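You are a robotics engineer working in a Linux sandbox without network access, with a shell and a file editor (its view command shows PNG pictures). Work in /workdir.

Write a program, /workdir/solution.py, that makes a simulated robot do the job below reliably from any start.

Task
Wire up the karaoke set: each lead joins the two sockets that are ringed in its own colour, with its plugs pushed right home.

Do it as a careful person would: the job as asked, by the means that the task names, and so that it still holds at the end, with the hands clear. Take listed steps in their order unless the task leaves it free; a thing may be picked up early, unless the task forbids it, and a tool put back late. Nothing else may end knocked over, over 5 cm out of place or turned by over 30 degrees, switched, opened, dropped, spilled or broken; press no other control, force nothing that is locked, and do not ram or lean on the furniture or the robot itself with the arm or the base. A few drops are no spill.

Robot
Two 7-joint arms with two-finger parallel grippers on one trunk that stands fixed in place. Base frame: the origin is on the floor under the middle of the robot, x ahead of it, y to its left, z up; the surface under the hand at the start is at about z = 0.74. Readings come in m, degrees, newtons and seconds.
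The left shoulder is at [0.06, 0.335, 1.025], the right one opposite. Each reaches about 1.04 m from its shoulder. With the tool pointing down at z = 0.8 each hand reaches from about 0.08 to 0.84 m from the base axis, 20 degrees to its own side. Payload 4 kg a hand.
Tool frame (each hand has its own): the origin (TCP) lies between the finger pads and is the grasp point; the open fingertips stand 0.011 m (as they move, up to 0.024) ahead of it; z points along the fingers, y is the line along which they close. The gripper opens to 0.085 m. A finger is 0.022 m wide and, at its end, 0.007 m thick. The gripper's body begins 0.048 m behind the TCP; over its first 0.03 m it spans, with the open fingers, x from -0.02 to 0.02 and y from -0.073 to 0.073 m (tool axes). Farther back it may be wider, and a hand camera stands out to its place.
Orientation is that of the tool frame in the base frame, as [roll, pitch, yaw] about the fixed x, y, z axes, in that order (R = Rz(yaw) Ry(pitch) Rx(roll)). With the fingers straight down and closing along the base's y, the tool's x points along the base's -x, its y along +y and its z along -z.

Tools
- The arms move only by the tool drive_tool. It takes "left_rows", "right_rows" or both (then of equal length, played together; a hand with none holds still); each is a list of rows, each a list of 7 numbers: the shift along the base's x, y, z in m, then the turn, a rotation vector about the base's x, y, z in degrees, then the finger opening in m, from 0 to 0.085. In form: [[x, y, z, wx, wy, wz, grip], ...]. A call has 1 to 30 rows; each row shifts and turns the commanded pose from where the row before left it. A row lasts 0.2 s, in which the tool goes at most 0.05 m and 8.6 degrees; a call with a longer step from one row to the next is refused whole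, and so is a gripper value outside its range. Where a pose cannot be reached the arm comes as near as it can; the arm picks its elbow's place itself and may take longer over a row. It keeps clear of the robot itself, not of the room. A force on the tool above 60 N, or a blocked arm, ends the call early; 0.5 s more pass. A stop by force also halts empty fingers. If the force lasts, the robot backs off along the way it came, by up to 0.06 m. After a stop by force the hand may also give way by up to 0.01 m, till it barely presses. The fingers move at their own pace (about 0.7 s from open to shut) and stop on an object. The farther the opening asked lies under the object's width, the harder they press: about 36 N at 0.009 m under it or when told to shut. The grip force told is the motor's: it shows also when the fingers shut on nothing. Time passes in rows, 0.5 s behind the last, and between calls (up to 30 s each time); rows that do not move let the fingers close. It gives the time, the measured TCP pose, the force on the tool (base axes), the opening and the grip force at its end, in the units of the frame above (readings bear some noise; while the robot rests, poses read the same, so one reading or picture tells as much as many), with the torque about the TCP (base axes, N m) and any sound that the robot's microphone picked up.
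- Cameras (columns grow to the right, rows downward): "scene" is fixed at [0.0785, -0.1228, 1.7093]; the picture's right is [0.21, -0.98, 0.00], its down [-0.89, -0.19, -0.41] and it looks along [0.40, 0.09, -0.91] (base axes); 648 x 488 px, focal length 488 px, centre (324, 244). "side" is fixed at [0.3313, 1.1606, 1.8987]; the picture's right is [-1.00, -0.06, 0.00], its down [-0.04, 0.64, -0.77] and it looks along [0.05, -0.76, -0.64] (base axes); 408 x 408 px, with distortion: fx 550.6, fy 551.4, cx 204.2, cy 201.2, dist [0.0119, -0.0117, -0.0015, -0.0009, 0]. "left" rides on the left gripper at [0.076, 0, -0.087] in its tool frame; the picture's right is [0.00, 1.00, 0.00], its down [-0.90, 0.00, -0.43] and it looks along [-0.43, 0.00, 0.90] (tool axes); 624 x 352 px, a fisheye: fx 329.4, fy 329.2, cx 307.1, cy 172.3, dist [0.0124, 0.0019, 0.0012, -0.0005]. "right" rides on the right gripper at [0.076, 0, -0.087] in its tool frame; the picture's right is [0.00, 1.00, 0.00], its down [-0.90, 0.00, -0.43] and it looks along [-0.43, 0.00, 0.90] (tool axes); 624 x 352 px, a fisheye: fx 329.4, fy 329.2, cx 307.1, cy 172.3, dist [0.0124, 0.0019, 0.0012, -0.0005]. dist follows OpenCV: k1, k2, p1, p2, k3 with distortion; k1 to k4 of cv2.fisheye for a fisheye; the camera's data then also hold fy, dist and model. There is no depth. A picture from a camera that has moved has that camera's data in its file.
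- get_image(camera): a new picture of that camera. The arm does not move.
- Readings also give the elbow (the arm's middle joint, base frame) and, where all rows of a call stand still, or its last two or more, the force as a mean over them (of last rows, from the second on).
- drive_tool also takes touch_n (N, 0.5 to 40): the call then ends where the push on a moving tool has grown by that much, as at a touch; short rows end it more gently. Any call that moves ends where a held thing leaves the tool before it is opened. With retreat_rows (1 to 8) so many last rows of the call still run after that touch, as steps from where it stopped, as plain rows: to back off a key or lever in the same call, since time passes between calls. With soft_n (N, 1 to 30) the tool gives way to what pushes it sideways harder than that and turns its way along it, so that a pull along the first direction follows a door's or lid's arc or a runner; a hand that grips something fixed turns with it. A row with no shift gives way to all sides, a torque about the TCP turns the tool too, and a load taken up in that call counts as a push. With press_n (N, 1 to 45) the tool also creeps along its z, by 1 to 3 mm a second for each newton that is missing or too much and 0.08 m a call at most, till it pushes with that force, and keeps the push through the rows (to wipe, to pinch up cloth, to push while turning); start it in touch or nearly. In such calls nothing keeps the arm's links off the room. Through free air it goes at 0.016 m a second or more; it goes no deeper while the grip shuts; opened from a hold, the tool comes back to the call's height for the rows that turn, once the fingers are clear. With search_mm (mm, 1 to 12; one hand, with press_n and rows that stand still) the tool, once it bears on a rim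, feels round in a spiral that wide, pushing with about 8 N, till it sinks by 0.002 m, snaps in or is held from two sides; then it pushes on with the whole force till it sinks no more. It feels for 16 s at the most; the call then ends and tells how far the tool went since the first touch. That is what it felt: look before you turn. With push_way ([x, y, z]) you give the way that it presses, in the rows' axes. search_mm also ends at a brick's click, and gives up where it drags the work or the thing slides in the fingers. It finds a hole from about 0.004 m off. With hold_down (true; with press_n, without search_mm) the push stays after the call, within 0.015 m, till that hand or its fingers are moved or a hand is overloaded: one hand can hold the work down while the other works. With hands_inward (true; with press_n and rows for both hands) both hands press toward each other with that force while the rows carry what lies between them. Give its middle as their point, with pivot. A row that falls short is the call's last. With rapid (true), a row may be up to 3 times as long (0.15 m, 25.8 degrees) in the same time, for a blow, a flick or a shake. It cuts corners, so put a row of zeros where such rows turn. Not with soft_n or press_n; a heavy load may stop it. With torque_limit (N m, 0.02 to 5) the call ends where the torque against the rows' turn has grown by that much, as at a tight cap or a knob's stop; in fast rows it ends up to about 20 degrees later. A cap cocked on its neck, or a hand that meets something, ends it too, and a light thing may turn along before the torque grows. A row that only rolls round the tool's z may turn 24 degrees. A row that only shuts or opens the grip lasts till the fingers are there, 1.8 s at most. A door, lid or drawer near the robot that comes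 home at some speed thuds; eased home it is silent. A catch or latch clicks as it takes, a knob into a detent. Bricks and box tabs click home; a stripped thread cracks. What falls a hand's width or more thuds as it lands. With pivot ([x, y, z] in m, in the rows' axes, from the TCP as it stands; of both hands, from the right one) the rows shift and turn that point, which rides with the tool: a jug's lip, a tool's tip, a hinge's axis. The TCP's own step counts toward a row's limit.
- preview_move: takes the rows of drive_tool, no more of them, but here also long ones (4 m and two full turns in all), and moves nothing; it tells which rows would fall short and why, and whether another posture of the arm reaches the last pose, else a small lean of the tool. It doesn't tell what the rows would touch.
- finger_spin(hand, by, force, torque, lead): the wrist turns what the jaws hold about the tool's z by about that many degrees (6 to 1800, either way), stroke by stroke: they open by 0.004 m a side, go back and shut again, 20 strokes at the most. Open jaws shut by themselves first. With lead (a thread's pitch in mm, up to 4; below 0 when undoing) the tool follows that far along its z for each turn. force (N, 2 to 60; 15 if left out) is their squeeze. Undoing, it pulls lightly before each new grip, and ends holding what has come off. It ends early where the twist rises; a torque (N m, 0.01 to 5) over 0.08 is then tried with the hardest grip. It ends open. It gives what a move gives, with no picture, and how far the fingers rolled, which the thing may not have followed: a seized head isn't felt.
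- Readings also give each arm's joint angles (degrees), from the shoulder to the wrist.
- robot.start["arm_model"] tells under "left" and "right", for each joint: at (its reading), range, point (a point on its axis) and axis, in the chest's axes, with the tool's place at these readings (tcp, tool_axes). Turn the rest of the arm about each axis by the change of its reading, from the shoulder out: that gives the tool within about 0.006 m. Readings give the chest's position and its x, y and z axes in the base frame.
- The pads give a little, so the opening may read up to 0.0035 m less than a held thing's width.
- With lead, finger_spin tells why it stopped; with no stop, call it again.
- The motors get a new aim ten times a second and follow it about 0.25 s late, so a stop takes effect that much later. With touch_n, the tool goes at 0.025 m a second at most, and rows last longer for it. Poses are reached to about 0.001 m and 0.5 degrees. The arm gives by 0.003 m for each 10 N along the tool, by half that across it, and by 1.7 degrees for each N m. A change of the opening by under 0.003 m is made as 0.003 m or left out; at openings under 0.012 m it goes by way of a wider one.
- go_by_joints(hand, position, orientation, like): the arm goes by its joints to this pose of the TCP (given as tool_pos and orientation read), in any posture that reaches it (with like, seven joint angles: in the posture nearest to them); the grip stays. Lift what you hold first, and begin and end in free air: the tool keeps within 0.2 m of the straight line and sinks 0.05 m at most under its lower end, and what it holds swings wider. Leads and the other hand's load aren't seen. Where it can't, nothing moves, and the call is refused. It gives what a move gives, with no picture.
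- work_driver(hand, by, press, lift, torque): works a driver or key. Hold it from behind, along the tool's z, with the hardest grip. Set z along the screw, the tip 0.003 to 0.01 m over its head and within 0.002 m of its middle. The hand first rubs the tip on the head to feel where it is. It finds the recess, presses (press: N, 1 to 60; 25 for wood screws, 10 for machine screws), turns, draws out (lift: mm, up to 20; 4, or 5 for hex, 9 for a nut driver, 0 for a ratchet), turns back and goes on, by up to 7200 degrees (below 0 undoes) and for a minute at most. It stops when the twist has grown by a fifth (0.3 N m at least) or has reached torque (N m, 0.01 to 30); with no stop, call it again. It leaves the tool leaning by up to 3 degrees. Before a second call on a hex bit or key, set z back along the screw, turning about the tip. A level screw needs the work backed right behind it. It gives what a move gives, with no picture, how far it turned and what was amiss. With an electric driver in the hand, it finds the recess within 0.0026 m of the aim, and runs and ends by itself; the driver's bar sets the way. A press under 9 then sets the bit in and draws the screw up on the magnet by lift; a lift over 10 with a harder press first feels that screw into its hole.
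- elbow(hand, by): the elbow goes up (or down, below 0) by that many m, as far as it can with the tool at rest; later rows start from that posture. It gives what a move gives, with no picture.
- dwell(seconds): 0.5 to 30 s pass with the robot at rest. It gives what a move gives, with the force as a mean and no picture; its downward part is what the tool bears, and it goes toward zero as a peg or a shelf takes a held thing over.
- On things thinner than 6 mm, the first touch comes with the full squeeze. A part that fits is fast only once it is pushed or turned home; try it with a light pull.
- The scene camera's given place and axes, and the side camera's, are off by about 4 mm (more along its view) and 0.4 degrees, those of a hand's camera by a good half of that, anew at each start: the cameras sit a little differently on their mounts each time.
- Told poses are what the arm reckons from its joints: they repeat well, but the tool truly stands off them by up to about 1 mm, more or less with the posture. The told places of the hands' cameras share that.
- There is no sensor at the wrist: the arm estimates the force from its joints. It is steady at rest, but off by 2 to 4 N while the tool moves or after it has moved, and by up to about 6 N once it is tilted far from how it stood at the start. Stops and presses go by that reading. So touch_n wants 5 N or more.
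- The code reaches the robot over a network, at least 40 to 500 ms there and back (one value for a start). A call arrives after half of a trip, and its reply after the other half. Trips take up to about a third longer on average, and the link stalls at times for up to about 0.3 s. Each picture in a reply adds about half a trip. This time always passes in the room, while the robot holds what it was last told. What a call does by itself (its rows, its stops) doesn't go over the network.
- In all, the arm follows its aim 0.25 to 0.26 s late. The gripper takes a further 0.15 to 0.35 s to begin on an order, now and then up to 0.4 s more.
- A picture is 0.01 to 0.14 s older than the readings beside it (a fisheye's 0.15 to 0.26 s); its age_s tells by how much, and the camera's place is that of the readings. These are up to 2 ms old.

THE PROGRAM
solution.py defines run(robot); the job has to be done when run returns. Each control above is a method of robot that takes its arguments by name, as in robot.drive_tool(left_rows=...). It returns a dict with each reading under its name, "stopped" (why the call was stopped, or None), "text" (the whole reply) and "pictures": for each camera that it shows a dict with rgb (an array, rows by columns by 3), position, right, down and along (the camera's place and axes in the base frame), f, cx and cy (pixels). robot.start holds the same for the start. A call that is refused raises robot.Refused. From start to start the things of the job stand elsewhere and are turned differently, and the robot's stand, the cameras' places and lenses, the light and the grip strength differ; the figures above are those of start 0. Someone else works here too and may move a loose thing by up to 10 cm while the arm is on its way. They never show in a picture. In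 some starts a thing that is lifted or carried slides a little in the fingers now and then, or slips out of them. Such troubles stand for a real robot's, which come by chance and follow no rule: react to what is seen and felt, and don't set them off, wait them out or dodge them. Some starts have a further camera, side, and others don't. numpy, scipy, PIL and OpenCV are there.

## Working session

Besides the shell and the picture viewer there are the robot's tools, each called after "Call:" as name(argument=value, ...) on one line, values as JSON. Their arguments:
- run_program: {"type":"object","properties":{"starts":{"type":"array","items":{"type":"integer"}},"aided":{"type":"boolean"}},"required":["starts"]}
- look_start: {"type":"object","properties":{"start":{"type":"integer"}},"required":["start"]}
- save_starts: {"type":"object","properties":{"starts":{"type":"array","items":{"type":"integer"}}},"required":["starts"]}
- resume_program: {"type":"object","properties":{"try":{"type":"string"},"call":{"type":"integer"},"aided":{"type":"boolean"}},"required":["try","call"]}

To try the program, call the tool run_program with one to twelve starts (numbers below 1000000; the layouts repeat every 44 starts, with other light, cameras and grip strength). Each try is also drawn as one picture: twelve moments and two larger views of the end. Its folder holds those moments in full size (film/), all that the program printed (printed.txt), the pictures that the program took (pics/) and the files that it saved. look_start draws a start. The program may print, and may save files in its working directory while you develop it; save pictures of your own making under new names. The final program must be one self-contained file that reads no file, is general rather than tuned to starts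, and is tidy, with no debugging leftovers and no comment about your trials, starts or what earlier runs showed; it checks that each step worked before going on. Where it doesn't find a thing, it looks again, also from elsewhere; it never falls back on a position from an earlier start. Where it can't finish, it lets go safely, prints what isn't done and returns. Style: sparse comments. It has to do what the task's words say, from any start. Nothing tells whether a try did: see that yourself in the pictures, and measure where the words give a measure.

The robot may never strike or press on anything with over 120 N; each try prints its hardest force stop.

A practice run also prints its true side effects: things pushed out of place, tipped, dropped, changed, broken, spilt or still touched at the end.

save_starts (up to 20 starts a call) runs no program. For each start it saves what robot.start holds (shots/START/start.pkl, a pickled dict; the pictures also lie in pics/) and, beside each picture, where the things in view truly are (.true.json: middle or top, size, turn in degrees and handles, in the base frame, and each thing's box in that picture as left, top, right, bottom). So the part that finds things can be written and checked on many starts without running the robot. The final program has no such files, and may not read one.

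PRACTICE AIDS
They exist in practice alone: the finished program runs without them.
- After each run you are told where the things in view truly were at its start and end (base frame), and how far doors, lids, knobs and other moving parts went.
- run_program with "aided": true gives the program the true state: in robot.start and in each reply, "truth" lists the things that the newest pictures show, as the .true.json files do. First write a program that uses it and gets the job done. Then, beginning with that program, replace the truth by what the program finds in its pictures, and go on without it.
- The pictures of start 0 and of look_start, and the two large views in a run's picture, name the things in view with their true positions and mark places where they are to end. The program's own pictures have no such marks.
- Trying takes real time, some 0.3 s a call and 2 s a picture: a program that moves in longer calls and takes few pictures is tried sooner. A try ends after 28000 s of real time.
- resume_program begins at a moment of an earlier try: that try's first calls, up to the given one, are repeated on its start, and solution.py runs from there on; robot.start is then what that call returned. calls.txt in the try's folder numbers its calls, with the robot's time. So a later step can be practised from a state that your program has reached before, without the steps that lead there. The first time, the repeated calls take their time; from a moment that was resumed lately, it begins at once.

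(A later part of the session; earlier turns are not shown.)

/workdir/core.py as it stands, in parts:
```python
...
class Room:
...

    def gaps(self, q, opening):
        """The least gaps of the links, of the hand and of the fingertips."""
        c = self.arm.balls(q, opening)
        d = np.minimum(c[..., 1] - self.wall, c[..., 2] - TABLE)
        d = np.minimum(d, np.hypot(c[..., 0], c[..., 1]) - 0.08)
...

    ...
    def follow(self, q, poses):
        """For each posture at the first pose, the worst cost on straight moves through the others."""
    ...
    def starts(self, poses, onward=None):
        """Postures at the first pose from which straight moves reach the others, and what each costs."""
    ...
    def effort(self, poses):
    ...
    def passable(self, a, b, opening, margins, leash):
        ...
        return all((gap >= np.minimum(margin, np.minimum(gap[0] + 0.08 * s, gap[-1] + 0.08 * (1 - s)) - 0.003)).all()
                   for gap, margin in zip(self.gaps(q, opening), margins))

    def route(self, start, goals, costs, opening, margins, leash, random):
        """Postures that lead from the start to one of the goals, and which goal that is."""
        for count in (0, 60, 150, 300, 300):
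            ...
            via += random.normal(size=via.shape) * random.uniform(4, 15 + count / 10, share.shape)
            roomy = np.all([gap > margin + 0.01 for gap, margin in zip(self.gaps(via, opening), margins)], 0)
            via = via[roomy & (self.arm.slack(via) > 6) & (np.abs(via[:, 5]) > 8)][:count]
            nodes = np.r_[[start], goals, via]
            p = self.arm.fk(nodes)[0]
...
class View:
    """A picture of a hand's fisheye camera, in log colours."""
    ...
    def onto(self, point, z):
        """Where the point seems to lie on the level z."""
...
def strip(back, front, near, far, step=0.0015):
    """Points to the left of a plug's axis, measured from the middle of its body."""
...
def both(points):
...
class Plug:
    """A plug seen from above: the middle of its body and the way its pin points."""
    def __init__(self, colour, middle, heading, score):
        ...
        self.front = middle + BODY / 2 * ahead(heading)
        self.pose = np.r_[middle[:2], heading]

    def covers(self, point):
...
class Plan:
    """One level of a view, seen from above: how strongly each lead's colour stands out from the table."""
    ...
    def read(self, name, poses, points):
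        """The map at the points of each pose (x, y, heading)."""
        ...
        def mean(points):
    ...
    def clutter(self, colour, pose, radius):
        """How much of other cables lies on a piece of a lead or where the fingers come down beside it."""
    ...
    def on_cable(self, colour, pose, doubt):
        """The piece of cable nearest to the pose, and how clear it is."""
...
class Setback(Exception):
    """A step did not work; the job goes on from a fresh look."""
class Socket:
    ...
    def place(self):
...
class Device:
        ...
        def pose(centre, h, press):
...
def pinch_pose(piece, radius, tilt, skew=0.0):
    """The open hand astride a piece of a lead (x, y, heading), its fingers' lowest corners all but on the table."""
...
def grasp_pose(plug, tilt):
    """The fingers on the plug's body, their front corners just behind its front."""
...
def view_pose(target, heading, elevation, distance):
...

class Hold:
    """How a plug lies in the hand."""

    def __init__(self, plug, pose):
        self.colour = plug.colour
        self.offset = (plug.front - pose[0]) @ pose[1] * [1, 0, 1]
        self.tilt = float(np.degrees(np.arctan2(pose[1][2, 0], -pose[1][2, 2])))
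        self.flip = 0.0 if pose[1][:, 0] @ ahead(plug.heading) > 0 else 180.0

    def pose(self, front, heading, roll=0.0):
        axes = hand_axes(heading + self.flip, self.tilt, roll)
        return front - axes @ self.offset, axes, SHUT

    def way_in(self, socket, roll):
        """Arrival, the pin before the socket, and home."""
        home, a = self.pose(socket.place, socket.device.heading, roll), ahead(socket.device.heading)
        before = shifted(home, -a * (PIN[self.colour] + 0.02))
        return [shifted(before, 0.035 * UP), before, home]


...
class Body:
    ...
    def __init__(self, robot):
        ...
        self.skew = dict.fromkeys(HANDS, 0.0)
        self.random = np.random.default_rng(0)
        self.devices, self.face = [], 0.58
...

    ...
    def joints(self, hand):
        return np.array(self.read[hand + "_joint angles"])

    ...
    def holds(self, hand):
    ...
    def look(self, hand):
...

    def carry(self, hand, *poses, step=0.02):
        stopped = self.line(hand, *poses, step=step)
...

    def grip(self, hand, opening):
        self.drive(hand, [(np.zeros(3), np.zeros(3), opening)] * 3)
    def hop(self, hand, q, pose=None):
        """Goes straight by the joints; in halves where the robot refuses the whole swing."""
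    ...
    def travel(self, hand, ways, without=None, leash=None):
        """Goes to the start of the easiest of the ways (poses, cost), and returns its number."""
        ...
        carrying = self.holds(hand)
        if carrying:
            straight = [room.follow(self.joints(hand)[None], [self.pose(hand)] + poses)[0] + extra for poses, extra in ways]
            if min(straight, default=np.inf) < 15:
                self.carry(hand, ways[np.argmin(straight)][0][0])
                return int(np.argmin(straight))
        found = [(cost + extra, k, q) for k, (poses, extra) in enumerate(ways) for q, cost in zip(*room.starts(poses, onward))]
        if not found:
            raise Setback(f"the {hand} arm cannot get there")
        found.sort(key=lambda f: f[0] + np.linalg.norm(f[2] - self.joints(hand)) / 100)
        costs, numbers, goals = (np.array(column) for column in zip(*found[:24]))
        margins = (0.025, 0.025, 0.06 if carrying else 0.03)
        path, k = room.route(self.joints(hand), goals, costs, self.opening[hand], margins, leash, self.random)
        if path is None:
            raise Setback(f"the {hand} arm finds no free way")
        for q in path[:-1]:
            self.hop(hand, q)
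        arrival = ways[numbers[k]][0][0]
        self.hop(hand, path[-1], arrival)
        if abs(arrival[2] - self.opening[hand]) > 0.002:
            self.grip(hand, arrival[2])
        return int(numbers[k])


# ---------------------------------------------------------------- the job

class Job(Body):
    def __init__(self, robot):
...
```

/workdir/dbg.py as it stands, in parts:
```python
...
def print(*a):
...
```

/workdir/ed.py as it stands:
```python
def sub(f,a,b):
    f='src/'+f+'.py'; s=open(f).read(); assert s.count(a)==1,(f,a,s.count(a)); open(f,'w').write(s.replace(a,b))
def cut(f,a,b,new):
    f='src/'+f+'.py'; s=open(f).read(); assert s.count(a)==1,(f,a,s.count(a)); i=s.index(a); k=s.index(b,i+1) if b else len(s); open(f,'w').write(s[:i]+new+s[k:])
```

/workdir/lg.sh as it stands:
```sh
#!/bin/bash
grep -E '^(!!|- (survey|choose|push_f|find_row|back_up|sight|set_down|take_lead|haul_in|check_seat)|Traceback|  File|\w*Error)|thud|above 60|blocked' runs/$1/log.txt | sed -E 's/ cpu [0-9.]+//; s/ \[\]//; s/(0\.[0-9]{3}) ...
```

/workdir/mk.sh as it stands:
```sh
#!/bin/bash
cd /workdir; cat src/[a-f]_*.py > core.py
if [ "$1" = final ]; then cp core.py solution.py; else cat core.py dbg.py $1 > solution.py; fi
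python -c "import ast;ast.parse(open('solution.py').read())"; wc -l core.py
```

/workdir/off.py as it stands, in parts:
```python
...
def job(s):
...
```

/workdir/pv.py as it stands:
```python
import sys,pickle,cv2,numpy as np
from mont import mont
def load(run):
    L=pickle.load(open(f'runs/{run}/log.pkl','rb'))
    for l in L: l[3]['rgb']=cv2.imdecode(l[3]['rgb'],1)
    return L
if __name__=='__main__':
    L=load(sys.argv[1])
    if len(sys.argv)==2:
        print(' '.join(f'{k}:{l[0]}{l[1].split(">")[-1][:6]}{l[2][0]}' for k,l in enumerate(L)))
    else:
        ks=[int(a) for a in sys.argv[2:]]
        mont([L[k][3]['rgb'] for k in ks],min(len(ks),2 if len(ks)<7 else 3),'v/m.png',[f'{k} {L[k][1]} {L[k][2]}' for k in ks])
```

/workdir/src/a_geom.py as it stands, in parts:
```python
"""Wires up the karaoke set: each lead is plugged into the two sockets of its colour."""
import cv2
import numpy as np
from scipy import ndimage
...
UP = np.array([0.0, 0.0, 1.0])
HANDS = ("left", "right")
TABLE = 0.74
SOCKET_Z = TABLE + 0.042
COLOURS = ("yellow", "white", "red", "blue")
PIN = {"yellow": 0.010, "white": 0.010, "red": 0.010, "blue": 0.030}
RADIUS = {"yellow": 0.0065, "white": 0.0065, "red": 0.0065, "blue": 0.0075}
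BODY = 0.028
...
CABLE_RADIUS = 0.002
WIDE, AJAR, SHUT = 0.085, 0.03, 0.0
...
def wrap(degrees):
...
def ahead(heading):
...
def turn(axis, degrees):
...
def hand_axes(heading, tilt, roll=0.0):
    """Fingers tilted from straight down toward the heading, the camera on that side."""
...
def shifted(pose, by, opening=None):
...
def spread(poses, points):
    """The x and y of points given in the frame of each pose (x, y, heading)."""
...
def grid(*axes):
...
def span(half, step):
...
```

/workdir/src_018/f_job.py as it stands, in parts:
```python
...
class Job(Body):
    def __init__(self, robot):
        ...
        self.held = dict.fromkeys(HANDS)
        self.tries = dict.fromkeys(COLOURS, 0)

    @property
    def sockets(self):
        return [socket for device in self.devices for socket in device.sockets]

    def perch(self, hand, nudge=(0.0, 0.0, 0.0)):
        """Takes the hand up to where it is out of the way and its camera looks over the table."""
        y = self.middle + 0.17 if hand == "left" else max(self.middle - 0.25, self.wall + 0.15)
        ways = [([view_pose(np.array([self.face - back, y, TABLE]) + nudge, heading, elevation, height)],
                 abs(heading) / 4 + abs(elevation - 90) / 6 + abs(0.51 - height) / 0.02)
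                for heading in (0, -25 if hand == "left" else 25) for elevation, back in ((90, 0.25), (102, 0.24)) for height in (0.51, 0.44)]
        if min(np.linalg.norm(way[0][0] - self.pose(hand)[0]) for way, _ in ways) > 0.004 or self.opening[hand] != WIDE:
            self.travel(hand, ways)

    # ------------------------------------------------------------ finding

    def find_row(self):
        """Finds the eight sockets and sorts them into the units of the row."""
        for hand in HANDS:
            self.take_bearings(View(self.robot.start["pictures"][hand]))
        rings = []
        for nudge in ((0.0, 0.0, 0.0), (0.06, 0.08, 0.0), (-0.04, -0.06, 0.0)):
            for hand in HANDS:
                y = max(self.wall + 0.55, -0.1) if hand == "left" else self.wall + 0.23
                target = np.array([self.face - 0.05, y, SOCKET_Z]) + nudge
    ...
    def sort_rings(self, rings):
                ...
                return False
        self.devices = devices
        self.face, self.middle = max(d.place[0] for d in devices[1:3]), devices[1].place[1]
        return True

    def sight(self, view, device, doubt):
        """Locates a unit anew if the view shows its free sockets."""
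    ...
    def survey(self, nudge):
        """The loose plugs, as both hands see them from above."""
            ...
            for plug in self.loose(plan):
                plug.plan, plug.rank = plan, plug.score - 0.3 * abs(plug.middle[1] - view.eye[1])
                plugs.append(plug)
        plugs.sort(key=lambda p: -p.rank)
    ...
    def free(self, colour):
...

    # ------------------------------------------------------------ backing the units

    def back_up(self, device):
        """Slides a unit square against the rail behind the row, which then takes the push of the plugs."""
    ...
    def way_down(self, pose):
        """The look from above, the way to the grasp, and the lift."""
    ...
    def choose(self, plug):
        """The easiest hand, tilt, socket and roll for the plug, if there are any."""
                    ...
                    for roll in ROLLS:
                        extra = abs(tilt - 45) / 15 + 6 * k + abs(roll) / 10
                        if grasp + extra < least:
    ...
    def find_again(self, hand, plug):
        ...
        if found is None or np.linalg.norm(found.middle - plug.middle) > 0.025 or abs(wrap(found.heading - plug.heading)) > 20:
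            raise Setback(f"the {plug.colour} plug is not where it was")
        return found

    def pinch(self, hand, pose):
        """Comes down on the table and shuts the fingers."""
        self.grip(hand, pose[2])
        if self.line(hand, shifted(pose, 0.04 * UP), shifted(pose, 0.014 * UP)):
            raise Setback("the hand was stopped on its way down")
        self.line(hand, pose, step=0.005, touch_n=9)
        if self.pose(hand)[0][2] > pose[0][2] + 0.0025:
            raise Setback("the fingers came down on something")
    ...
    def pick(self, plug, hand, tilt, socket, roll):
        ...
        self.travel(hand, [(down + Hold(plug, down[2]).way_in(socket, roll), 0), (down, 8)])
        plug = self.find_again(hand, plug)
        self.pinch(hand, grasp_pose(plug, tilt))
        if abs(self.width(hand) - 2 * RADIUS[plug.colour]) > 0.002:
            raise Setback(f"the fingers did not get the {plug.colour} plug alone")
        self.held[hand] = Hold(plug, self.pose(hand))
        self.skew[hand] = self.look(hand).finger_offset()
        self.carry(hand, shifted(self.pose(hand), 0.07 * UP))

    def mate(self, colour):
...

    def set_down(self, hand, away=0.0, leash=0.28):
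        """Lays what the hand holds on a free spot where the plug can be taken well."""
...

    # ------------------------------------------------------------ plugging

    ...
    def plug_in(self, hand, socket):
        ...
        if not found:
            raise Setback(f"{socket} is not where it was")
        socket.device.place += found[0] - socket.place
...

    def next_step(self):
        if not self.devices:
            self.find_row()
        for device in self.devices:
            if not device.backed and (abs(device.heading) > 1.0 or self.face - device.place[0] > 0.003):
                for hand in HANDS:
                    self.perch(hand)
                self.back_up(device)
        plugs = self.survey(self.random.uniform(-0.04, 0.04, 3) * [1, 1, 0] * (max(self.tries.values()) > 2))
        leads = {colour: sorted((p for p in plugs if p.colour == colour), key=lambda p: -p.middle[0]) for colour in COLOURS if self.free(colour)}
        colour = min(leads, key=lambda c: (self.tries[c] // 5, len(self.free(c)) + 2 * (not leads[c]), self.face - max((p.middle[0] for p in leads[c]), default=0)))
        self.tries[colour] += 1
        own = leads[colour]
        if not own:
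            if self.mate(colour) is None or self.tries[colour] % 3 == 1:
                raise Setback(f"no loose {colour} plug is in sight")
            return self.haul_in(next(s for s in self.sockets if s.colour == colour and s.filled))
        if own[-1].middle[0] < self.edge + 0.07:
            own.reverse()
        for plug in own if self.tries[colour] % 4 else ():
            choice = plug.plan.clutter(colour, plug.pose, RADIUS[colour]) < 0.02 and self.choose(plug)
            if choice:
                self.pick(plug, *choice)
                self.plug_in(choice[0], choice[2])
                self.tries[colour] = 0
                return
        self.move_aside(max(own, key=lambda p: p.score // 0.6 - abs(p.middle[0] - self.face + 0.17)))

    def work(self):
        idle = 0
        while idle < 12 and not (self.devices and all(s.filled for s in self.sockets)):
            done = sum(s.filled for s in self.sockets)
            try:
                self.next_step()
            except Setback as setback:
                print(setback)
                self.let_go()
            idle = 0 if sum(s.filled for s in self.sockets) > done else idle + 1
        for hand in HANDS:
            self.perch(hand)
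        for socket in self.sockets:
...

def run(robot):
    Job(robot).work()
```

View /workdir/v/m.png

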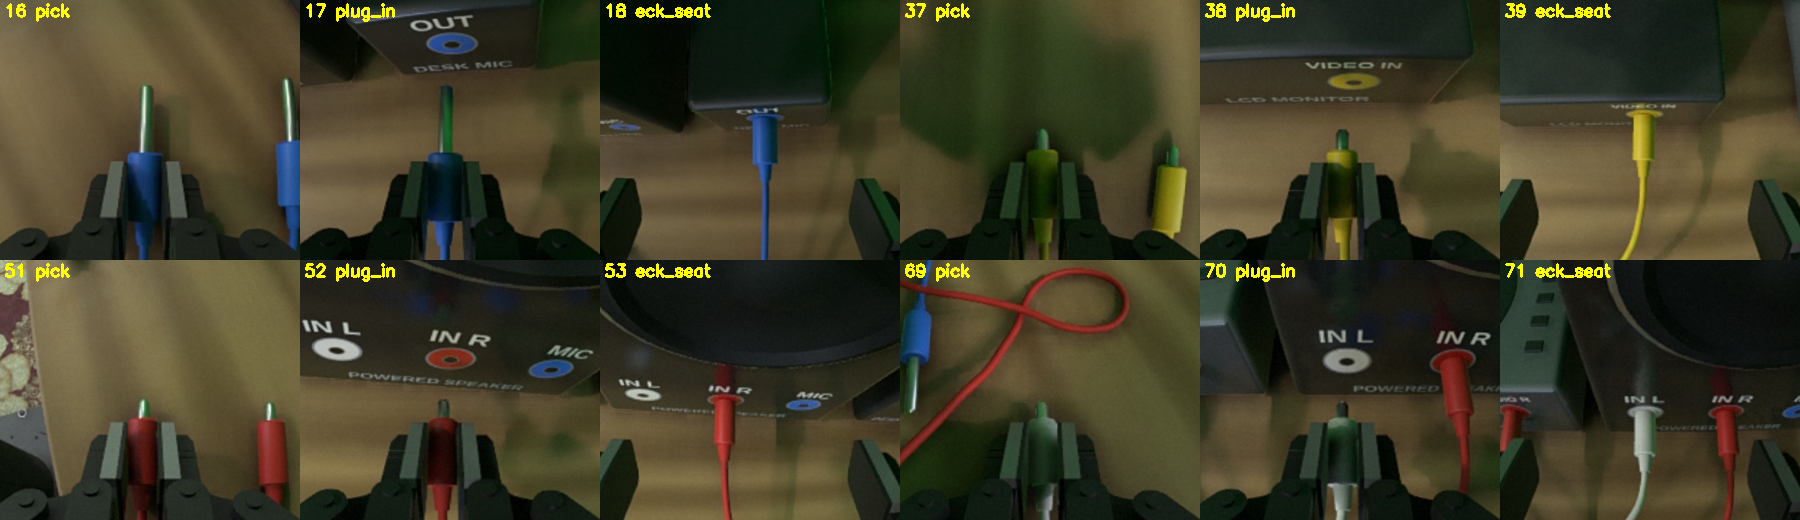

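```bash
cd /workdir; cat > e6.py <<'E'
from ed import *
# ---- arms: higher floor for routes, hints
sub('b_arm','''    def gaps(self, q, opening):''','''    def gaps(self, q, opening, floor=TABLE):''')
sub('b_arm','c[..., 2] - TABLE)','c[..., 2] - floor)')
sub('b_arm','for gap, margin in zip(self.gaps(q, opening), margins))\n\n','for gap, margin in zip(self.gaps(q, opening, CABLES), margins))\n\n')
sub('b_arm','zip(self.gaps(via, opening), margins)','zip(self.gaps(via, opening, CABLES), margins)')
sub('b_arm','def route(self, start, goals, costs, opening, margins, leash, random):\n        """Postures that lead from the start to one of the goals, and which goal that is."""',
 'def route(self, start, goals, costs, known, opening, margins, leash, random):\n        """Postures that lead from the start to one of the goals, and which goal that is; known postures may help."""')
sub('b_arm','nodes = np.r_[[start], goals, via]','nodes = np.r_[[start], goals, via, np.reshape(known[-12:] if count else [], (-1, 7))]')
sub('a_geom','SOCKET_Z = TABLE + 0.042\n','SOCKET_Z = TABLE + 0.042\nCABLES = TABLE + 0.04\n')
sub('a_geom','COLOURS = ("yellow", "white", "red", "blue")','COLOURS = ("yellow", "white", "red", "blue")')
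sub('e_bot','''        self.random =''','''        self.trail = {hand: [] for hand in HANDS}
        self.random =''')
cut('e_bot','''        if carrying:
            straight''',None,'''        straight = [room.follow(self.joints(hand)[None], [self.pose(hand)] + poses)[0] + extra for poses, extra in ways]
        found = [] if carrying and min(straight) < 15 else [
            (cost + extra, k, q) for k, (poses, extra) in enumerate(ways) for q, cost in zip(*room.starts(poses, onward))]
        path = None
        if found:
            found.sort(key=lambda f: f[0] + np.linalg.norm(f[2] - self.joints(hand)) / 100)
            costs, numbers, goals = (np.array(column) for column in zip(*found[:24]))
            margins = (0.025, 0.025, 0.05 if carrying else 0.03)
            path, k = room.route(self.joints(hand), goals, costs, self.trail[hand], self.opening[hand], margins, leash, self.random)
        if path is None and np.isinf(min(straight)):
            raise Setback(f"the {hand} arm finds no free way")
        number = int(np.argmin(straight) if path is None else numbers[k])
        arrival = ways[number][0][0]
        self.trail[hand].append(self.joints(hand))
        if path is None:
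            self.glide(hand, arrival, step=0.02)
        else:
            self.trail[hand] += list(path)
            for q in path[:-1]:
                self.hop(hand, q)
            self.hop(hand, path[-1], arrival)
        if abs(arrival[2] - self.opening[hand]) > 0.002:
            self.grip(hand, arrival[2])
        return number
''')
cut('e_bot','    def carry(','    def grip(','''    def glide(self, hand, *poses, step=0.02):
        """Goes straight through free air, and keeps hold of what it carries."""
        carrying = self.holds(hand)
        stopped = self.line(hand, *poses, step=step)
        if stopped or carrying and not self.holds(hand):
            raise Setback(f"the {hand} hand lost its load or was stopped: {stopped}")

''')
cut('d_set','class Hold:','    def way_in','''class Hold:
    """How a plug lies to the hand that took it, or its cable, at the pose."""

    def __init__(self, plug, pose, reach=0.0):
        self.plug, self.grasp, self.reach, self.colour = plug, pose, reach, plug.colour
        self.offset = (plug.front - pose[0]) @ pose[1] * [1, 0, 1]
        self.tilt = float(np.degrees(np.arctan2(pose[1][2, 0], -pose[1][2, 2])))

    def laid(self, spot):
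        """The hand's pose with the plug laid at the spot (x, y, heading)."""
        spin = turn(UP, spot[2] - self.plug.heading)
        return np.r_[spot[:2], self.plug.middle[2]] + spin @ (self.grasp[0] - self.plug.middle), spin @ self.grasp[1], SHUT

''')
sub('d_set','''        home, a = self.pose(socket.place, socket.device.heading, roll), ahead(socket.device.heading)
        before = shifted(home, -a * (PIN[self.colour] + 0.02))''','''        axes = hand_axes(socket.device.heading, self.tilt, roll)
        home = socket.place - axes @ self.offset, axes, SHUT
        before = shifted(home, -(PIN[self.colour] + 0.02) * ahead(socket.device.heading))''')
s=open('src/f_job.py').read().replace('self.carry(','self.glide('); open('src/f_job.py','w').write(s)

sub('f_job','''        self.tries = dict.fromkeys(COLOURS, 0)
''','''        self.tries = dict.fromkeys(COLOURS, 0)
        self.tried = []
''')
sub('f_job','''            self.travel(hand, ways)

''','''            self.travel(hand, ways)

    def park(self, nudge=(0.0, 0.0, 0.0)):
        first, second = sorted(HANDS, key=lambda hand: self.pose(hand)[0][2])
        try:
            self.perch(first, nudge)
        except Setback:
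            self.line(first, shifted(self.pose(first), 0.05 * UP - 0.02 * ahead(0)))
        self.perch(second, nudge)
        self.perch(first, nudge)

''')
sub('f_job','def perch(self, hand, nudge=(0.0, 0.0, 0.0)):','def perch(self, hand, nudge):')
sub('f_job','''        self.devices = devices
        self.face, self.middle = max(d.place[0] for d in devices[1:3]), devices[1].place[1]
''','''        self.devices = devices
        self.face, self.middle = max(d.place[0] for d in devices[1:3]), devices[1].place[1]
        for device in devices:
            device.backed = abs(device.heading) < 1.0 and self.face - device.place[0] < 0.003
''')
sub('f_job','''        for hand in HANDS:
            self.perch(hand, nudge)
        for hand in HANDS:
            view''','''        self.park(nudge)
        for hand in HANDS:
            view''')
sub('f_job','''                plug.plan, plug.rank = plan, plug.score - 0.3 * abs(plug.middle[1] - view.eye[1])
''','''                plug.plan = plan
                plug.failures = sum(p.colour == plug.colour and np.linalg.norm(p.middle - plug.middle) < 0.012 for p in self.tried)
                plug.rank = plug.score - 0.3 * abs(plug.middle[1] - view.eye[1]) - 0.06 * plug.failures
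''')
sub('f_job','''    # ------------------------------------------------------------ backing''','''    @property
    def order(self):
        """The leads as their sockets lie from right to left."""
        return sorted(COLOURS, key=lambda colour: sum(s.place[1] for s in self.sockets if s.colour == colour))

    @property
    def finished(self):
        return [colour for colour in COLOURS if not self.free(colour)]

    def arched(self, colours, x, y, margin):
        """Which places lie under the arches that these leads make once they are plugged in."""
        under = np.zeros(np.shape(x), bool)
        for colour in colours:
            left, right = (s.place[1] for s in self.sockets if s.colour == colour)
            under |= ((self.face - x) / (0.24 + margin)) ** 4 + ((2 * y - left - right) / (left - right + 2 * margin)) ** 2 < 1
        return under

    def buried(self, colour, poses, colours, margin):
        """How much of a plug at each pose lies under the arches of those leads."""
        return self.arched(colours, *spread(poses, strip(-0.04, BODY / 2 + PIN[colour], 0, 0, 0.006)), margin).mean(1)

    # ------------------------------------------------------------ backing''')
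sub('f_job','''extra = abs(tilt - 45) / 15 + 6 * k + abs(roll) / 10''','''extra = abs(tilt - 45) / 15 + 6 * k + abs(roll) / 10 + 4 * (hand == "left" and socket is self.sockets[-1])''')
sub('f_job','''            raise Setback(f"the {plug.colour} plug is not where it was")
        return found
''','''            raise Setback(f"the {plug.colour} plug is not where it was")
        found.plan = plan
        return found

    def clear(self, plug):
        """Whether the fingers can take the plug alone, and no plugged-in cable runs across it."""
        zone = both(strip(-0.045, BODY / 2 + PIN[plug.colour], 0.0, 0.008))
        crossed = sum((plug.plan.read(colour, plug.pose, zone) > 0.4).mean() for colour in self.finished)
        return plug.plan.clutter(plug.colour, plug.pose, RADIUS[plug.colour]) < 0.02 and crossed < 0.02
''')
sub('f_job','''        plug = self.find_again(hand, plug)
        self.pinch(hand, grasp_pose(plug, tilt))''','''        plug = self.find_again(hand, plug)
        if plug.plan.clutter(plug.colour, plug.pose, RADIUS[plug.colour]) > 0.04:
            raise Setback(f"a cable lies too near the {plug.colour} plug")
        self.pinch(hand, grasp_pose(plug, tilt))''')
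cut('f_job','    def set_down(','    # ------------------------------------------------------------ plugging','''    def spots(self, hold, away):
        """Poses at which the held plug might be laid, best first, with their costs."""
        plug, colour = hold.plug, hold.colour
        spots = grid(np.arange(self.face - 0.1, self.edge + 0.06, -0.015), np.arange(self.wall + 0.12, self.middle + 0.28, 0.015), span(80, 40))
        rests = spots * [1, 1, 0.5] + [0, 0, plug.heading]
        move = spots[:, :2] - plug.middle[:2]
        far = np.linalg.norm(move, axis=1)
        zone = both(strip(-0.04, 0.025, 0.0, 0.025, 0.004))
        shown = np.max([plan.read("shown", rests, zone).mean(1) for plan in self.plans], 0)
        crowd = np.max([sum(np.maximum(plan.read(c, rests, zone) - 0.15, 0).mean(1) / (1 + (c == colour)) for c in COLOURS) for plan in self.plans], 0)
        cost = 80 * crowd + 5 * (1 - shown) + 15 * far + 80 * np.maximum(away - far, 0) + ((self.face - 0.16 - spots[:, 0]) / 0.05) ** 2
        cost += np.abs(spots[:, 2]) / 20 + np.maximum(np.abs(wrap(rests[:, 2])) - 100, 0) / 6 + self.random.uniform(0, 0.5, len(spots))
        cost += 200 * hold.reach * (far + move @ ahead(plug.heading)[:2])
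        before = set(self.order[:self.order.index(colour)] + self.finished)
        cost += 30 * np.sqrt(self.buried(colour, rests, before, 0.03 + hold.reach / 5))
        way = hold.grasp[0][:2] + np.linspace(0, 1, 8)[:, None, None] * move
        cost += 20 * self.arched(self.finished, way[..., 0], way[..., 1], 0.015).mean(0)
        if self.mate(colour) is not None:
            cost += 100 * np.maximum(np.linalg.norm(spots[:, :2] - self.mate(colour)[:2], axis=1) - 0.28, 0)
        order = np.argsort(cost)
        return zip(spots[order] + [0, 0, plug.heading], rests[order], cost[order] - cost.min())

    def set_down(self, hand, away=0.0):
        """Draws what the hand holds to a free spot where the plug can be taken well, and lets go."""
        hold, here = self.held[hand], self.pose(hand)
        room, ways = self.room(hand), []

        def way(spot):
            down = hold.laid(spot)
            line = np.linspace(here[0], down[0], 8)
            low = here[0][2] < CABLES + 0.02 and not self.arched(self.finished, line[:, 0], line[:, 1], 0.015).any()
            return [shifted(down, (0.025 if low else 0.07) * UP), down, shifted(down, 0.07 * UP, AJAR)]

        for spot, rest, cost in islice(self.spots(hold, away), 200):
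            poses = way(spot)
            straight = room.follow(self.joints(hand)[None], [here] + poses)[0] < 12
            if (straight or len(ways) < 2 and room.effort(poses) < 10) and self.choose(Plug(hold.colour, np.r_[rest[:2], hold.plug.middle[2]], rest[2], 1.0)):
                ways.append((poses, 0 if straight else cost / 4))
                if straight:
                    ways = ways[-1:]
                    break
        ways = ways or [(way(hold.plug.pose), 0)]
        rise = ways[0][0][0][0][2] - here[0][2]
        if rise > 0.01:
            self.glide(hand, shifted(here, rise * UP))
        _, down, up = ways[self.travel(hand, ways, leash=self.mate(hold.colour))][0]
        self.glide(hand, shifted(down, 0.012 * UP))
        self.line(hand, shifted(down, 0.001 * UP), step=0.005, touch_n=9)
        self.grip(hand, AJAR)
        self.line(hand, up)

    # ------------------------------------------------------------ moving a lead

    def take_lead(self, plug, pieces):
        """Lifts the plug's lead a little by the easiest of its pieces (pose, radius, length of cable to the plug, cost)."""
        colour, options = plug.colour, []
        for k, (piece, radius, _, extra) in enumerate(pieces):
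            extra += 60 * plug.plan.clutter(colour, piece, radius) + sum(8 * self.arched(self.finished, *piece[:2], margin) for margin in (0, 0.015, 0.03))
            extra += self.random.uniform(0, 1 + 4 * plug.failures)
            options += [(extra + abs(wrap(2 * skew)) / 60 + abs(tilt - 20) / 30, k, tilt, skew)
                        for skew in (0, -25, 25, -45, 45, 180, 155, -155, 135, -135) for tilt in (5, 20, 30, 40)]
        rooms = {hand: self.room(hand) for hand in HANDS}
        least, best = np.inf, None
        for extra, k, tilt, skew in sorted(options):
            down = self.way_down(pinch_pose(*pieces[k][:2], tilt, skew))
            for hand in HANDS if extra < least else ():
                cost = extra + rooms[hand].effort(down) / 2 + (hand == "left") * (colour in self.order[:2])
                if cost < least:
                    least, best = cost, (hand, k, tilt, skew, down)
        if best is None:
            raise Setback(f"the {colour} lead cannot be reached")
        hand, k, tilt, skew, down = best
        piece, radius, reach, _ = pieces[k]
        self.travel(hand, [(down, 0)])
        if radius > CABLE_RADIUS:
            plug = self.find_again(hand, plug)
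            piece = plug.pose
        else:
            piece, fit = Plan(self.look(hand), piece - 0.1, piece + 0.1, TABLE + 0.003, 0.0007).on_cable(colour, piece, 0.012)
            if fit < 0.15:
                raise Setback(f"the {colour} cable is not where it was")
        self.pinch(hand, pinch_pose(piece, radius, tilt, skew))
        if not self.holds(hand):
            raise Setback(f"the fingers missed the {colour} lead")
        self.held[hand] = Hold(plug, self.pose(hand), reach)
        self.glide(hand, shifted(self.pose(hand), 0.025 * UP))
        return hand

    def move_aside(self, plug):
        """Brings a plug that cannot be taken where it lies, or is in another lead's way, to a better place."""
        self.tried.append(plug)
        trace = plug.plan.trace(plug.colour, plug.pose - 0.032 * ahead(plug.heading), 0.18)
        pieces = [(plug.pose, RADIUS[plug.colour], 0.0, 0.0 if self.clear(plug) else 6.0)]
        pieces += [(piece, CABLE_RADIUS, 0.03 + 0.01 * k, 4 + 0.4 * k) for k, piece in enumerate(trace[::2]) if piece[0] > self.edge + 0.012]
        self.set_down(self.take_lead(plug, pieces), away=0.05)

    def haul_in(self, socket):
        """Follows the cable from the socket as far as it shows, and draws its hidden end out."""
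        start = socket.place - 0.05 * ahead(socket.device.heading)
        traces = [(plan, plan.trace(socket.colour, np.r_[plan.view.onto(start, plan.z)[:2], socket.device.heading], 0.42)) for plan in self.plans]
        plan, trace = max(traces, key=lambda t: len(t[1]))
        trace = trace[np.cumprod(trace[:, 0] > self.edge + 0.02) > 0] + [0, 0, 180]
        if len(trace) < 24:
            raise Setback(f"the {socket.colour} cable cannot be followed")
        end = Plug(socket.colour, np.r_[trace[-1, :2], plan.z] + 0.03 * ahead(trace[-1, 2]), trace[-1, 2], 1.0)
        end.plan = plan
        pieces = [(piece, CABLE_RADIUS, 0.03 + 0.01 * k, 0.4 * k) for k, piece in enumerate(trace[:20:-2][:12])]
        self.set_down(self.take_lead(end, pieces), away=0.1)

''')
sub('c_see','''        self.pose = np.r_[middle[:2], heading]
''','''        self.pose = np.r_[middle[:2], self.heading]
        self.plan, self.failures = None, 0
''')
sub('a_geom','import cv2\n','from itertools import islice\n\nimport cv2\n')
sub('f_job','''            raise Setback(f"{socket} is not where it was")''','''            socket.device.backed = False
            raise Setback(f"{socket} is not where it was")''')
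cut('f_job','    def next_step(','def run(robot)','''    def next_step(self):
        if not self.devices:
            self.find_row()
        for device in self.devices:
            if not device.backed:
                self.park()
                self.back_up(device)
        colour = min((c for c in self.order if self.free(c)), key=lambda c: self.tries[c] // 12)
        self.tries[colour] += 1
        plugs = self.survey(self.random.uniform(-0.04, 0.04, 3) * [1, 1, 0] * (self.tries[colour] > 3))
        own = sorted((p for p in plugs if p.colour == colour), key=lambda p: -p.middle[0])
        for plug in plugs if self.tries[colour] < 6 else ():
            if plug.colour != colour and plug.failures < 2 and self.buried(plug.colour, plug.pose, [colour], 0.01)[0]:
                return self.move_aside(plug)
        if not own:
            if self.mate(colour) is None or self.tries[colour] % 3:
                raise Setback(f"no loose {colour} plug is in sight")
            return self.haul_in(next(s for s in self.sockets if s.colour == colour and s.filled))
        if own[-1].middle[0] < self.edge + 0.07:
            own.reverse()
        for plug in own:
            choice = plug.failures % 3 < 2 and self.clear(plug) and self.choose(plug)
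            if choice:
                self.tried.append(plug)
                self.pick(plug, *choice)
                self.plug_in(choice[0], choice[2])
                self.tries[colour] = 0
                return
        self.move_aside(min(own, key=lambda p: 0.02 * p.failures + abs(p.middle[0] - self.face + 0.17)))

    def work(self):
        idle = 0
        while idle < 16 and not (self.devices and all(s.filled for s in self.sockets)):
            done = sum(s.filled for s in self.sockets)
            try:
                self.next_step()
            except Setback as setback:
                print(setback)
                self.let_go()
            idle = 0 if sum(s.filled for s in self.sockets) > done else idle + 1
        try:
            self.park()
        except Setback as setback:
            print(setback)
        for socket in self.sockets:
            if not socket.filled:
                print(f"Not done: {socket} is still empty.")


''')
E
python e6.py && ./mk.sh && python - <<'E'
from off import *
import time
j,P=job(1)
for h in HANDS:
    y=j.middle+.17 if h=='left' else j.middle-.25
    q,c=j.room(h).starts([view_pose(np.array([j.face-.255,y,TABLE]),0,90,.5)]); j.read[h+'_joint angles']=q[c.argmin()]
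print(j.order)
import pv
L=pv.load('018_start1'); ks=[k for k,l in enumerate(L) if 'survey' in l[1]][:2]
for k in ks:
    view=View(L[k][3]); j.plans.append(Plan(view,(j.edge-.03,max(j.wall,view.eye[1]-.42)),(j.face+.02,view.eye[1]+.42),TABLE+.007))
for p in P:
    t=time.time(); h=Hold(p,pinch_pose(p.pose,.0065,20))
    print(p.colour,p.pose,j.buried(p.colour,p.pose,j.order[:j.order.index(p.colour)],.01),[ (s[0].round(3).tolist(),round(s[2],1)) for s in islice(j.spots(h,.05),2)],round(time.time()-t,1))
E
```

```text
1268 core.py
['blue', 'red', 'white', 'yellow']
yellow [  0.455   0.024 -57.   ] [0.167] [([0.37, 0.053, -57.0], np.float64(0.0)), ([0.355, 0.038, -57.0], np.float64(0.3))] 0.1
yellow [  0.501   0.054 -57.   ] [0.] [([0.37, 0.053, -57.0], np.float64(0.0)), ([0.445, 0.098, -57.0], np.float64(0.0))] 0.1
white [   0.336    0.113 -100.   ] [0.] [([0.385, 0.038, -100.0], np.float64(0.0)), ([0.37, 0.038, -100.0], np.float64(0.1))] 0.1
white [   0.39     0.104 -100.   ] [0.] [([0.385, 0.038, -100.0], np.float64(0.0)), ([0.37, 0.038, -100.0], np.float64(0.1))] 0.1
red [ 0.281 -0.081 98.   ] [0.] [([0.4, -0.067, 98.0], np.float64(0.0)), ([0.385, -0.052, 98.0], np.float64(0.0))] 0.1
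red [ 0.336 -0.073 98.   ] [0.] [([0.385, -0.037, 98.0], np.float64(0.0)), ([0.4, -0.037, 98.0], np.float64(0.2))] 0.1
blue [  0.41   -0.153 111.   ] [0.] [([0.4, -0.202, 111.0], np.float64(0.0)), ([0.4, -0.232, 111.0], np.float64(0.1))] 0.1
blue [  0.461  -0.133 111.   ] [0.] [([0.4, -0.202, 111.0], np.float64(0.0)), ([0.4, -0.067, 71.0], np.float64(0.0))] 0.1
```

```bash
cd /workdir; sed -i 's/(survey|choose|push_f|find_row|back_up|sight|set_down|take_lead|haul_in|check_seat)/(survey|choose|push_f|find_row|back_up|take_lead|haul_in|check_seat)|\\+ move_aside/' lg.sh; cat lg.sh
```

```text
#!/bin/bash
grep -E '^(!!|- (survey|choose|push_f|find_row|back_up|take_lead|haul_in|check_seat)|\+ move_aside|Traceback|  File|\w*Error)|thud|above 60|blocked' runs/$1/log.txt | sed -E 's/ cpu [0-9.]+//; s/ \[\]//; s/(0\.[0-9]{3})[0-9]/\1/g; s/0\././g; s/<(yellow|white|red|blue) \[/<\1[/g; s/yellow/y/g; s/white/w/g; s/blue/b/g' | cut -c1-${2:-170}
```

Call:
run_program(starts=[1,2,3], aided=true)

```text
start 1: the program ran to its end; ended at 562 s after 320 calls; force stops 0; side effects: none; picture: runs/019_start1/film.png
truly, at the start (base frame, m): yellow lead middle [0.405, 0.154, 0.747]; yellow plug middle [0.455, 0.024, 0.746], turned 33.0 degrees; yellow plug middle [0.501, 0.054, 0.746], turned 33.0 degrees; white lead middle [0.387, 0.244, 0.743]; white plug middle [0.336, 0.113, 0.746], turned -10.0 degrees; white plug middle [0.39, 0.104, 0.746], turned -10.0 degrees; red lead middle [0.328, -0.213, 0.743]; red plug middle [0.281, -0.081, 0.746], turned 8.0 degrees; red plug middle [0.336, -0.073, 0.746], turned 8.0 degrees; blue lead middle [0.484, -0.273, 0.743]; blue plug middle [0.406, -0.144, 0.747], turned 21.0 degrees; blue plug middle [0.457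, -0.124, 0.747], turned 21.0 degrees; small screen middle [0.617, 0.202, 0.853], turned -87.0 degrees; powered speaker middle [0.635, -0.195, 0.865], turned -90.0 degrees; disc player middle [0.635, 0.0, 0.777], turned -90.0 degrees; desk microphone middle [0.635, -0.338, 0.876], turned -90.0 degrees
truly, at the end (base frame, m): yellow lead middle [0.413, 0.12, 0.761]; yellow plug middle [0.546, 0.055, 0.782], turned 91.0 degrees; yellow plug middle [0.547, 0.171, 0.781], turned 90.0 degrees; white lead middle [0.414, -0.067, 0.758]; white plug middle [0.547, -0.143, 0.782], turned 90.0 degrees; white plug middle [0.547, 0.0, 0.782], turned 90.0 degrees; red lead middle [0.425, -0.128, 0.758]; red plug middle [0.546, -0.194, 0.781], turned -91.0 degrees; red plug middle [0.546, -0.055, 0.781], turned -89.0 degrees; blue lead middle [0.42, -0.303, 0.761]; blue plug middle [0.556, -0.338, 0.782], turned -90.0 degrees; blue plug middle [0.557, -0.246, 0.782], turned -90.0 degrees; powered speaker middle [0.636, -0.194, 0.865], turned -90.0 degrees; desk microphone middle [0.636, -0.338, 0.876], turned -90.0 degrees
 cpu 27

start 2: the program ran to its end; ended at 510 s after 298 calls; force stops 0; side effects: none; picture: runs/019_start2/film.png
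truly, at the start (base frame, m): yellow lead middle [0.449, 0.187, 0.743]; yellow plug middle [0.424, 0.052, 0.746], turned -6.0 degrees; yellow plug middle [0.475, 0.046, 0.746], turned 2.0 degrees; white lead middle [0.318, 0.187, 0.744]; white plug middle [0.286, 0.054, 0.747], turned 164.0 degrees; white plug middle [0.345, 0.056, 0.746], turned -164.0 degrees; red lead middle [0.28, -0.224, 0.743]; red plug middle [0.293, -0.084, 0.746], turned -17.0 degrees; red plug middle [0.346, -0.1, 0.746], turned -17.0 degrees; blue lead middle [0.451, -0.278, 0.743]; blue plug middle [0.457, -0.128, 0.747], turned -13.0 degrees; blue plug middle [0.511, -0.14, 0.747], turned -13.0 degrees; small screen middle [0.595, 0.218, 0.853], turned -55.0 degrees; powered speaker middle [0.635, -0.195, 0.865], turned -90.0 degrees; disc player middle [0.635, 0.0, 0.777], turned -90.0 degrees; desk microphone middle [0.633, -0.345, 0.876], turned -93.0 degrees
truly, at the end (base frame, m): yellow lead middle [0.414, 0.138, 0.758]; yellow plug middle [0.545, 0.055, 0.782], turned 90.0 degrees; yellow plug middle [0.546, 0.214, 0.781], turned 90.0 degrees; white lead middle [0.429, -0.072, 0.767]; white plug middle [0.546, 0.0, 0.782], turned -88.0 degrees; white plug middle [0.546, -0.143, 0.781], turned -91.0 degrees; red lead middle [0.425, -0.129, 0.758]; red plug middle [0.546, -0.195, 0.782], turned -90.0 degrees; red plug middle [0.547, -0.055, 0.782], turned -89.0 degrees; blue lead middle [0.421, -0.306, 0.76]; blue plug middle [0.557, -0.346, 0.782], turned -90.0 degrees; blue plug middle [0.557, -0.247, 0.782], turned -90.0 degrees; powered speaker middle [0.636, -0.195, 0.865], turned -90.0 degrees; desk microphone middle [0.636, -0.346, 0.876], turned -90.0 degrees
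 cpu 23

start 3: the program ran to its end; ended at 917 s after 480 calls; force stops 0; side effects: none; picture: runs/019_start3/film.png
truly, at the start (base frame, m): yellow lead middle [0.418, 0.111, 0.743]; yellow plug middle [0.471, -0.019, 0.746], turned 33.0 degrees; yellow plug middle [0.517, 0.011, 0.746], turned 33.0 degrees; white lead middle [0.372, 0.282, 0.743]; white plug middle [0.383, 0.142, 0.747], turned 16.0 degrees; white plug middle [0.437, 0.157, 0.746], turned 16.0 degrees; red lead middle [0.424, -0.368, 0.743]; red plug middle [0.383, -0.234, 0.746], turned 6.0 degrees; red plug middle [0.437, -0.228, 0.746], turned 6.0 degrees; blue lead middle [0.544, -0.253, 0.743]; blue plug middle [0.529, -0.104, 0.747], turned -5.0 degrees; blue plug middle [0.584, -0.108, 0.747], turned -5.0 degrees; powered speaker middle [0.685, -0.195, 0.865], turned -90.0 degrees; desk microphone middle [0.685, -0.338, 0.876], turned -90.0 degrees; small screen middle [0.654, 0.201, 0.853], turned -83.0 degrees; disc player middle [0.685, 0.0, 0.777], turned -90.0 degrees
truly, at the end (base frame, m): yellow lead middle [0.461, 0.118, 0.761]; yellow plug middle [0.596, 0.171, 0.781], turned -91.0 degrees; yellow plug middle [0.596, 0.057, 0.782], turned -90.0 degrees; white lead middle [0.464, -0.064, 0.757]; white plug middle [0.597, -0.141, 0.782], turned 90.0 degrees; white plug middle [0.596, 0.001, 0.782], turned 90.0 degrees; red lead middle [0.475, -0.127, 0.758]; red plug middle [0.596, -0.192, 0.781], turned -91.0 degrees; red plug middle [0.596, -0.054, 0.782], turned -89.0 degrees; blue lead middle [0.47, -0.297, 0.76]; blue plug middle [0.607, -0.338, 0.782], turned -90.0 degrees; blue plug middle [0.607, -0.245, 0.782], turned -90.0 degrees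; powered speaker middle [0.686, -0.193, 0.865], turned -90.0 degrees; small screen middle [0.686, 0.201, 0.853], turned -90.0 degrees; desk microphone middle [0.686, -0.338, 0.876], turned -90.0 degrees
the yellow plug is not where it was | the yellow plug is not where it was | the yellow plug is not where it was | the yellow plug is not where it was cpu 49
```

```bash
cd /workdir; ./lg.sh 019_start3 | grep -v 'survey\|check_seat'; python top.py 019_start3 all
```

```text
- find_row None ('[<screen [.579, .196] h6.8> <player [.61, .003] h.1> <speaker [.611, -.196] h.1> <microphone [.611, -.338] h1.2>]', 'wall', np.float64(-.488), 'edge', .
- back_up None [<screen [.610, .205] h.0>]  
- back_up None [<microphone [.610, -.338] h.0>]  
+ move_aside [<red[.381, -.219] h98 s.79>]
- take_lead right  
+ move_aside [<red[.433, -.205] h119 s.69>]
- take_lead right  
- choose None  
- choose [right 35 <b@microphone [.610, -.338]> 0]  
- choose None  
+ move_aside [<b[.564, -.165] h82 s.71>]
- take_lead right  
- choose [right 45 <b@speaker [.611, -.250]> 0]  
- choose [right 35 <red@player [.610, -.051]> 0]  
- choose [right 45 <red@speaker [.610, -.191]> 0]  
+ move_aside [<y[.524, .000] h-58 s.79>]
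- take_lead left  
+ move_aside [<y[.478, -.028] h-59 s.77>]
- take_lead left  
+ move_aside [<w[.443, .147] h-70 s.86>]
- take_lead left  
+ move_aside [<w[.428, .212] h-90 s.65>]
- take_lead left  
- choose [left 45 <w@player [.610, .000]> 0]  
+ move_aside [<w[.373, .171] h51 s.60>]
- take_lead left  
- choose [left 45 <w@speaker [.611, -.138]> 0]  
- choose [left 52 <y@player [.609, .057]> 0]  
!! the y plug is not where it was
- choose [left 45 <y@screen [.610, .175]> 0]  
!! the y plug is not where it was
+ move_aside [<y[.397, .029] h80 s.52>]
!! the y plug is not where it was
- choose [right 52 <y@player [.609, .057]> 0]  
!! the y plug is not where it was
+ move_aside [<y[.388, -.000] h-114 s.55>]
- take_lead left  
+ move_aside [<y[.406, .011] h-131 s.64>]
- take_lead left  
- choose [left 45 <y@screen [.610, .175]> 0]  
+ move_aside [<y[.400, -.039] h-100 s.63>]
- take_lead right  
- choose [left 52 <y@player [.609, .057]> 0]  
```

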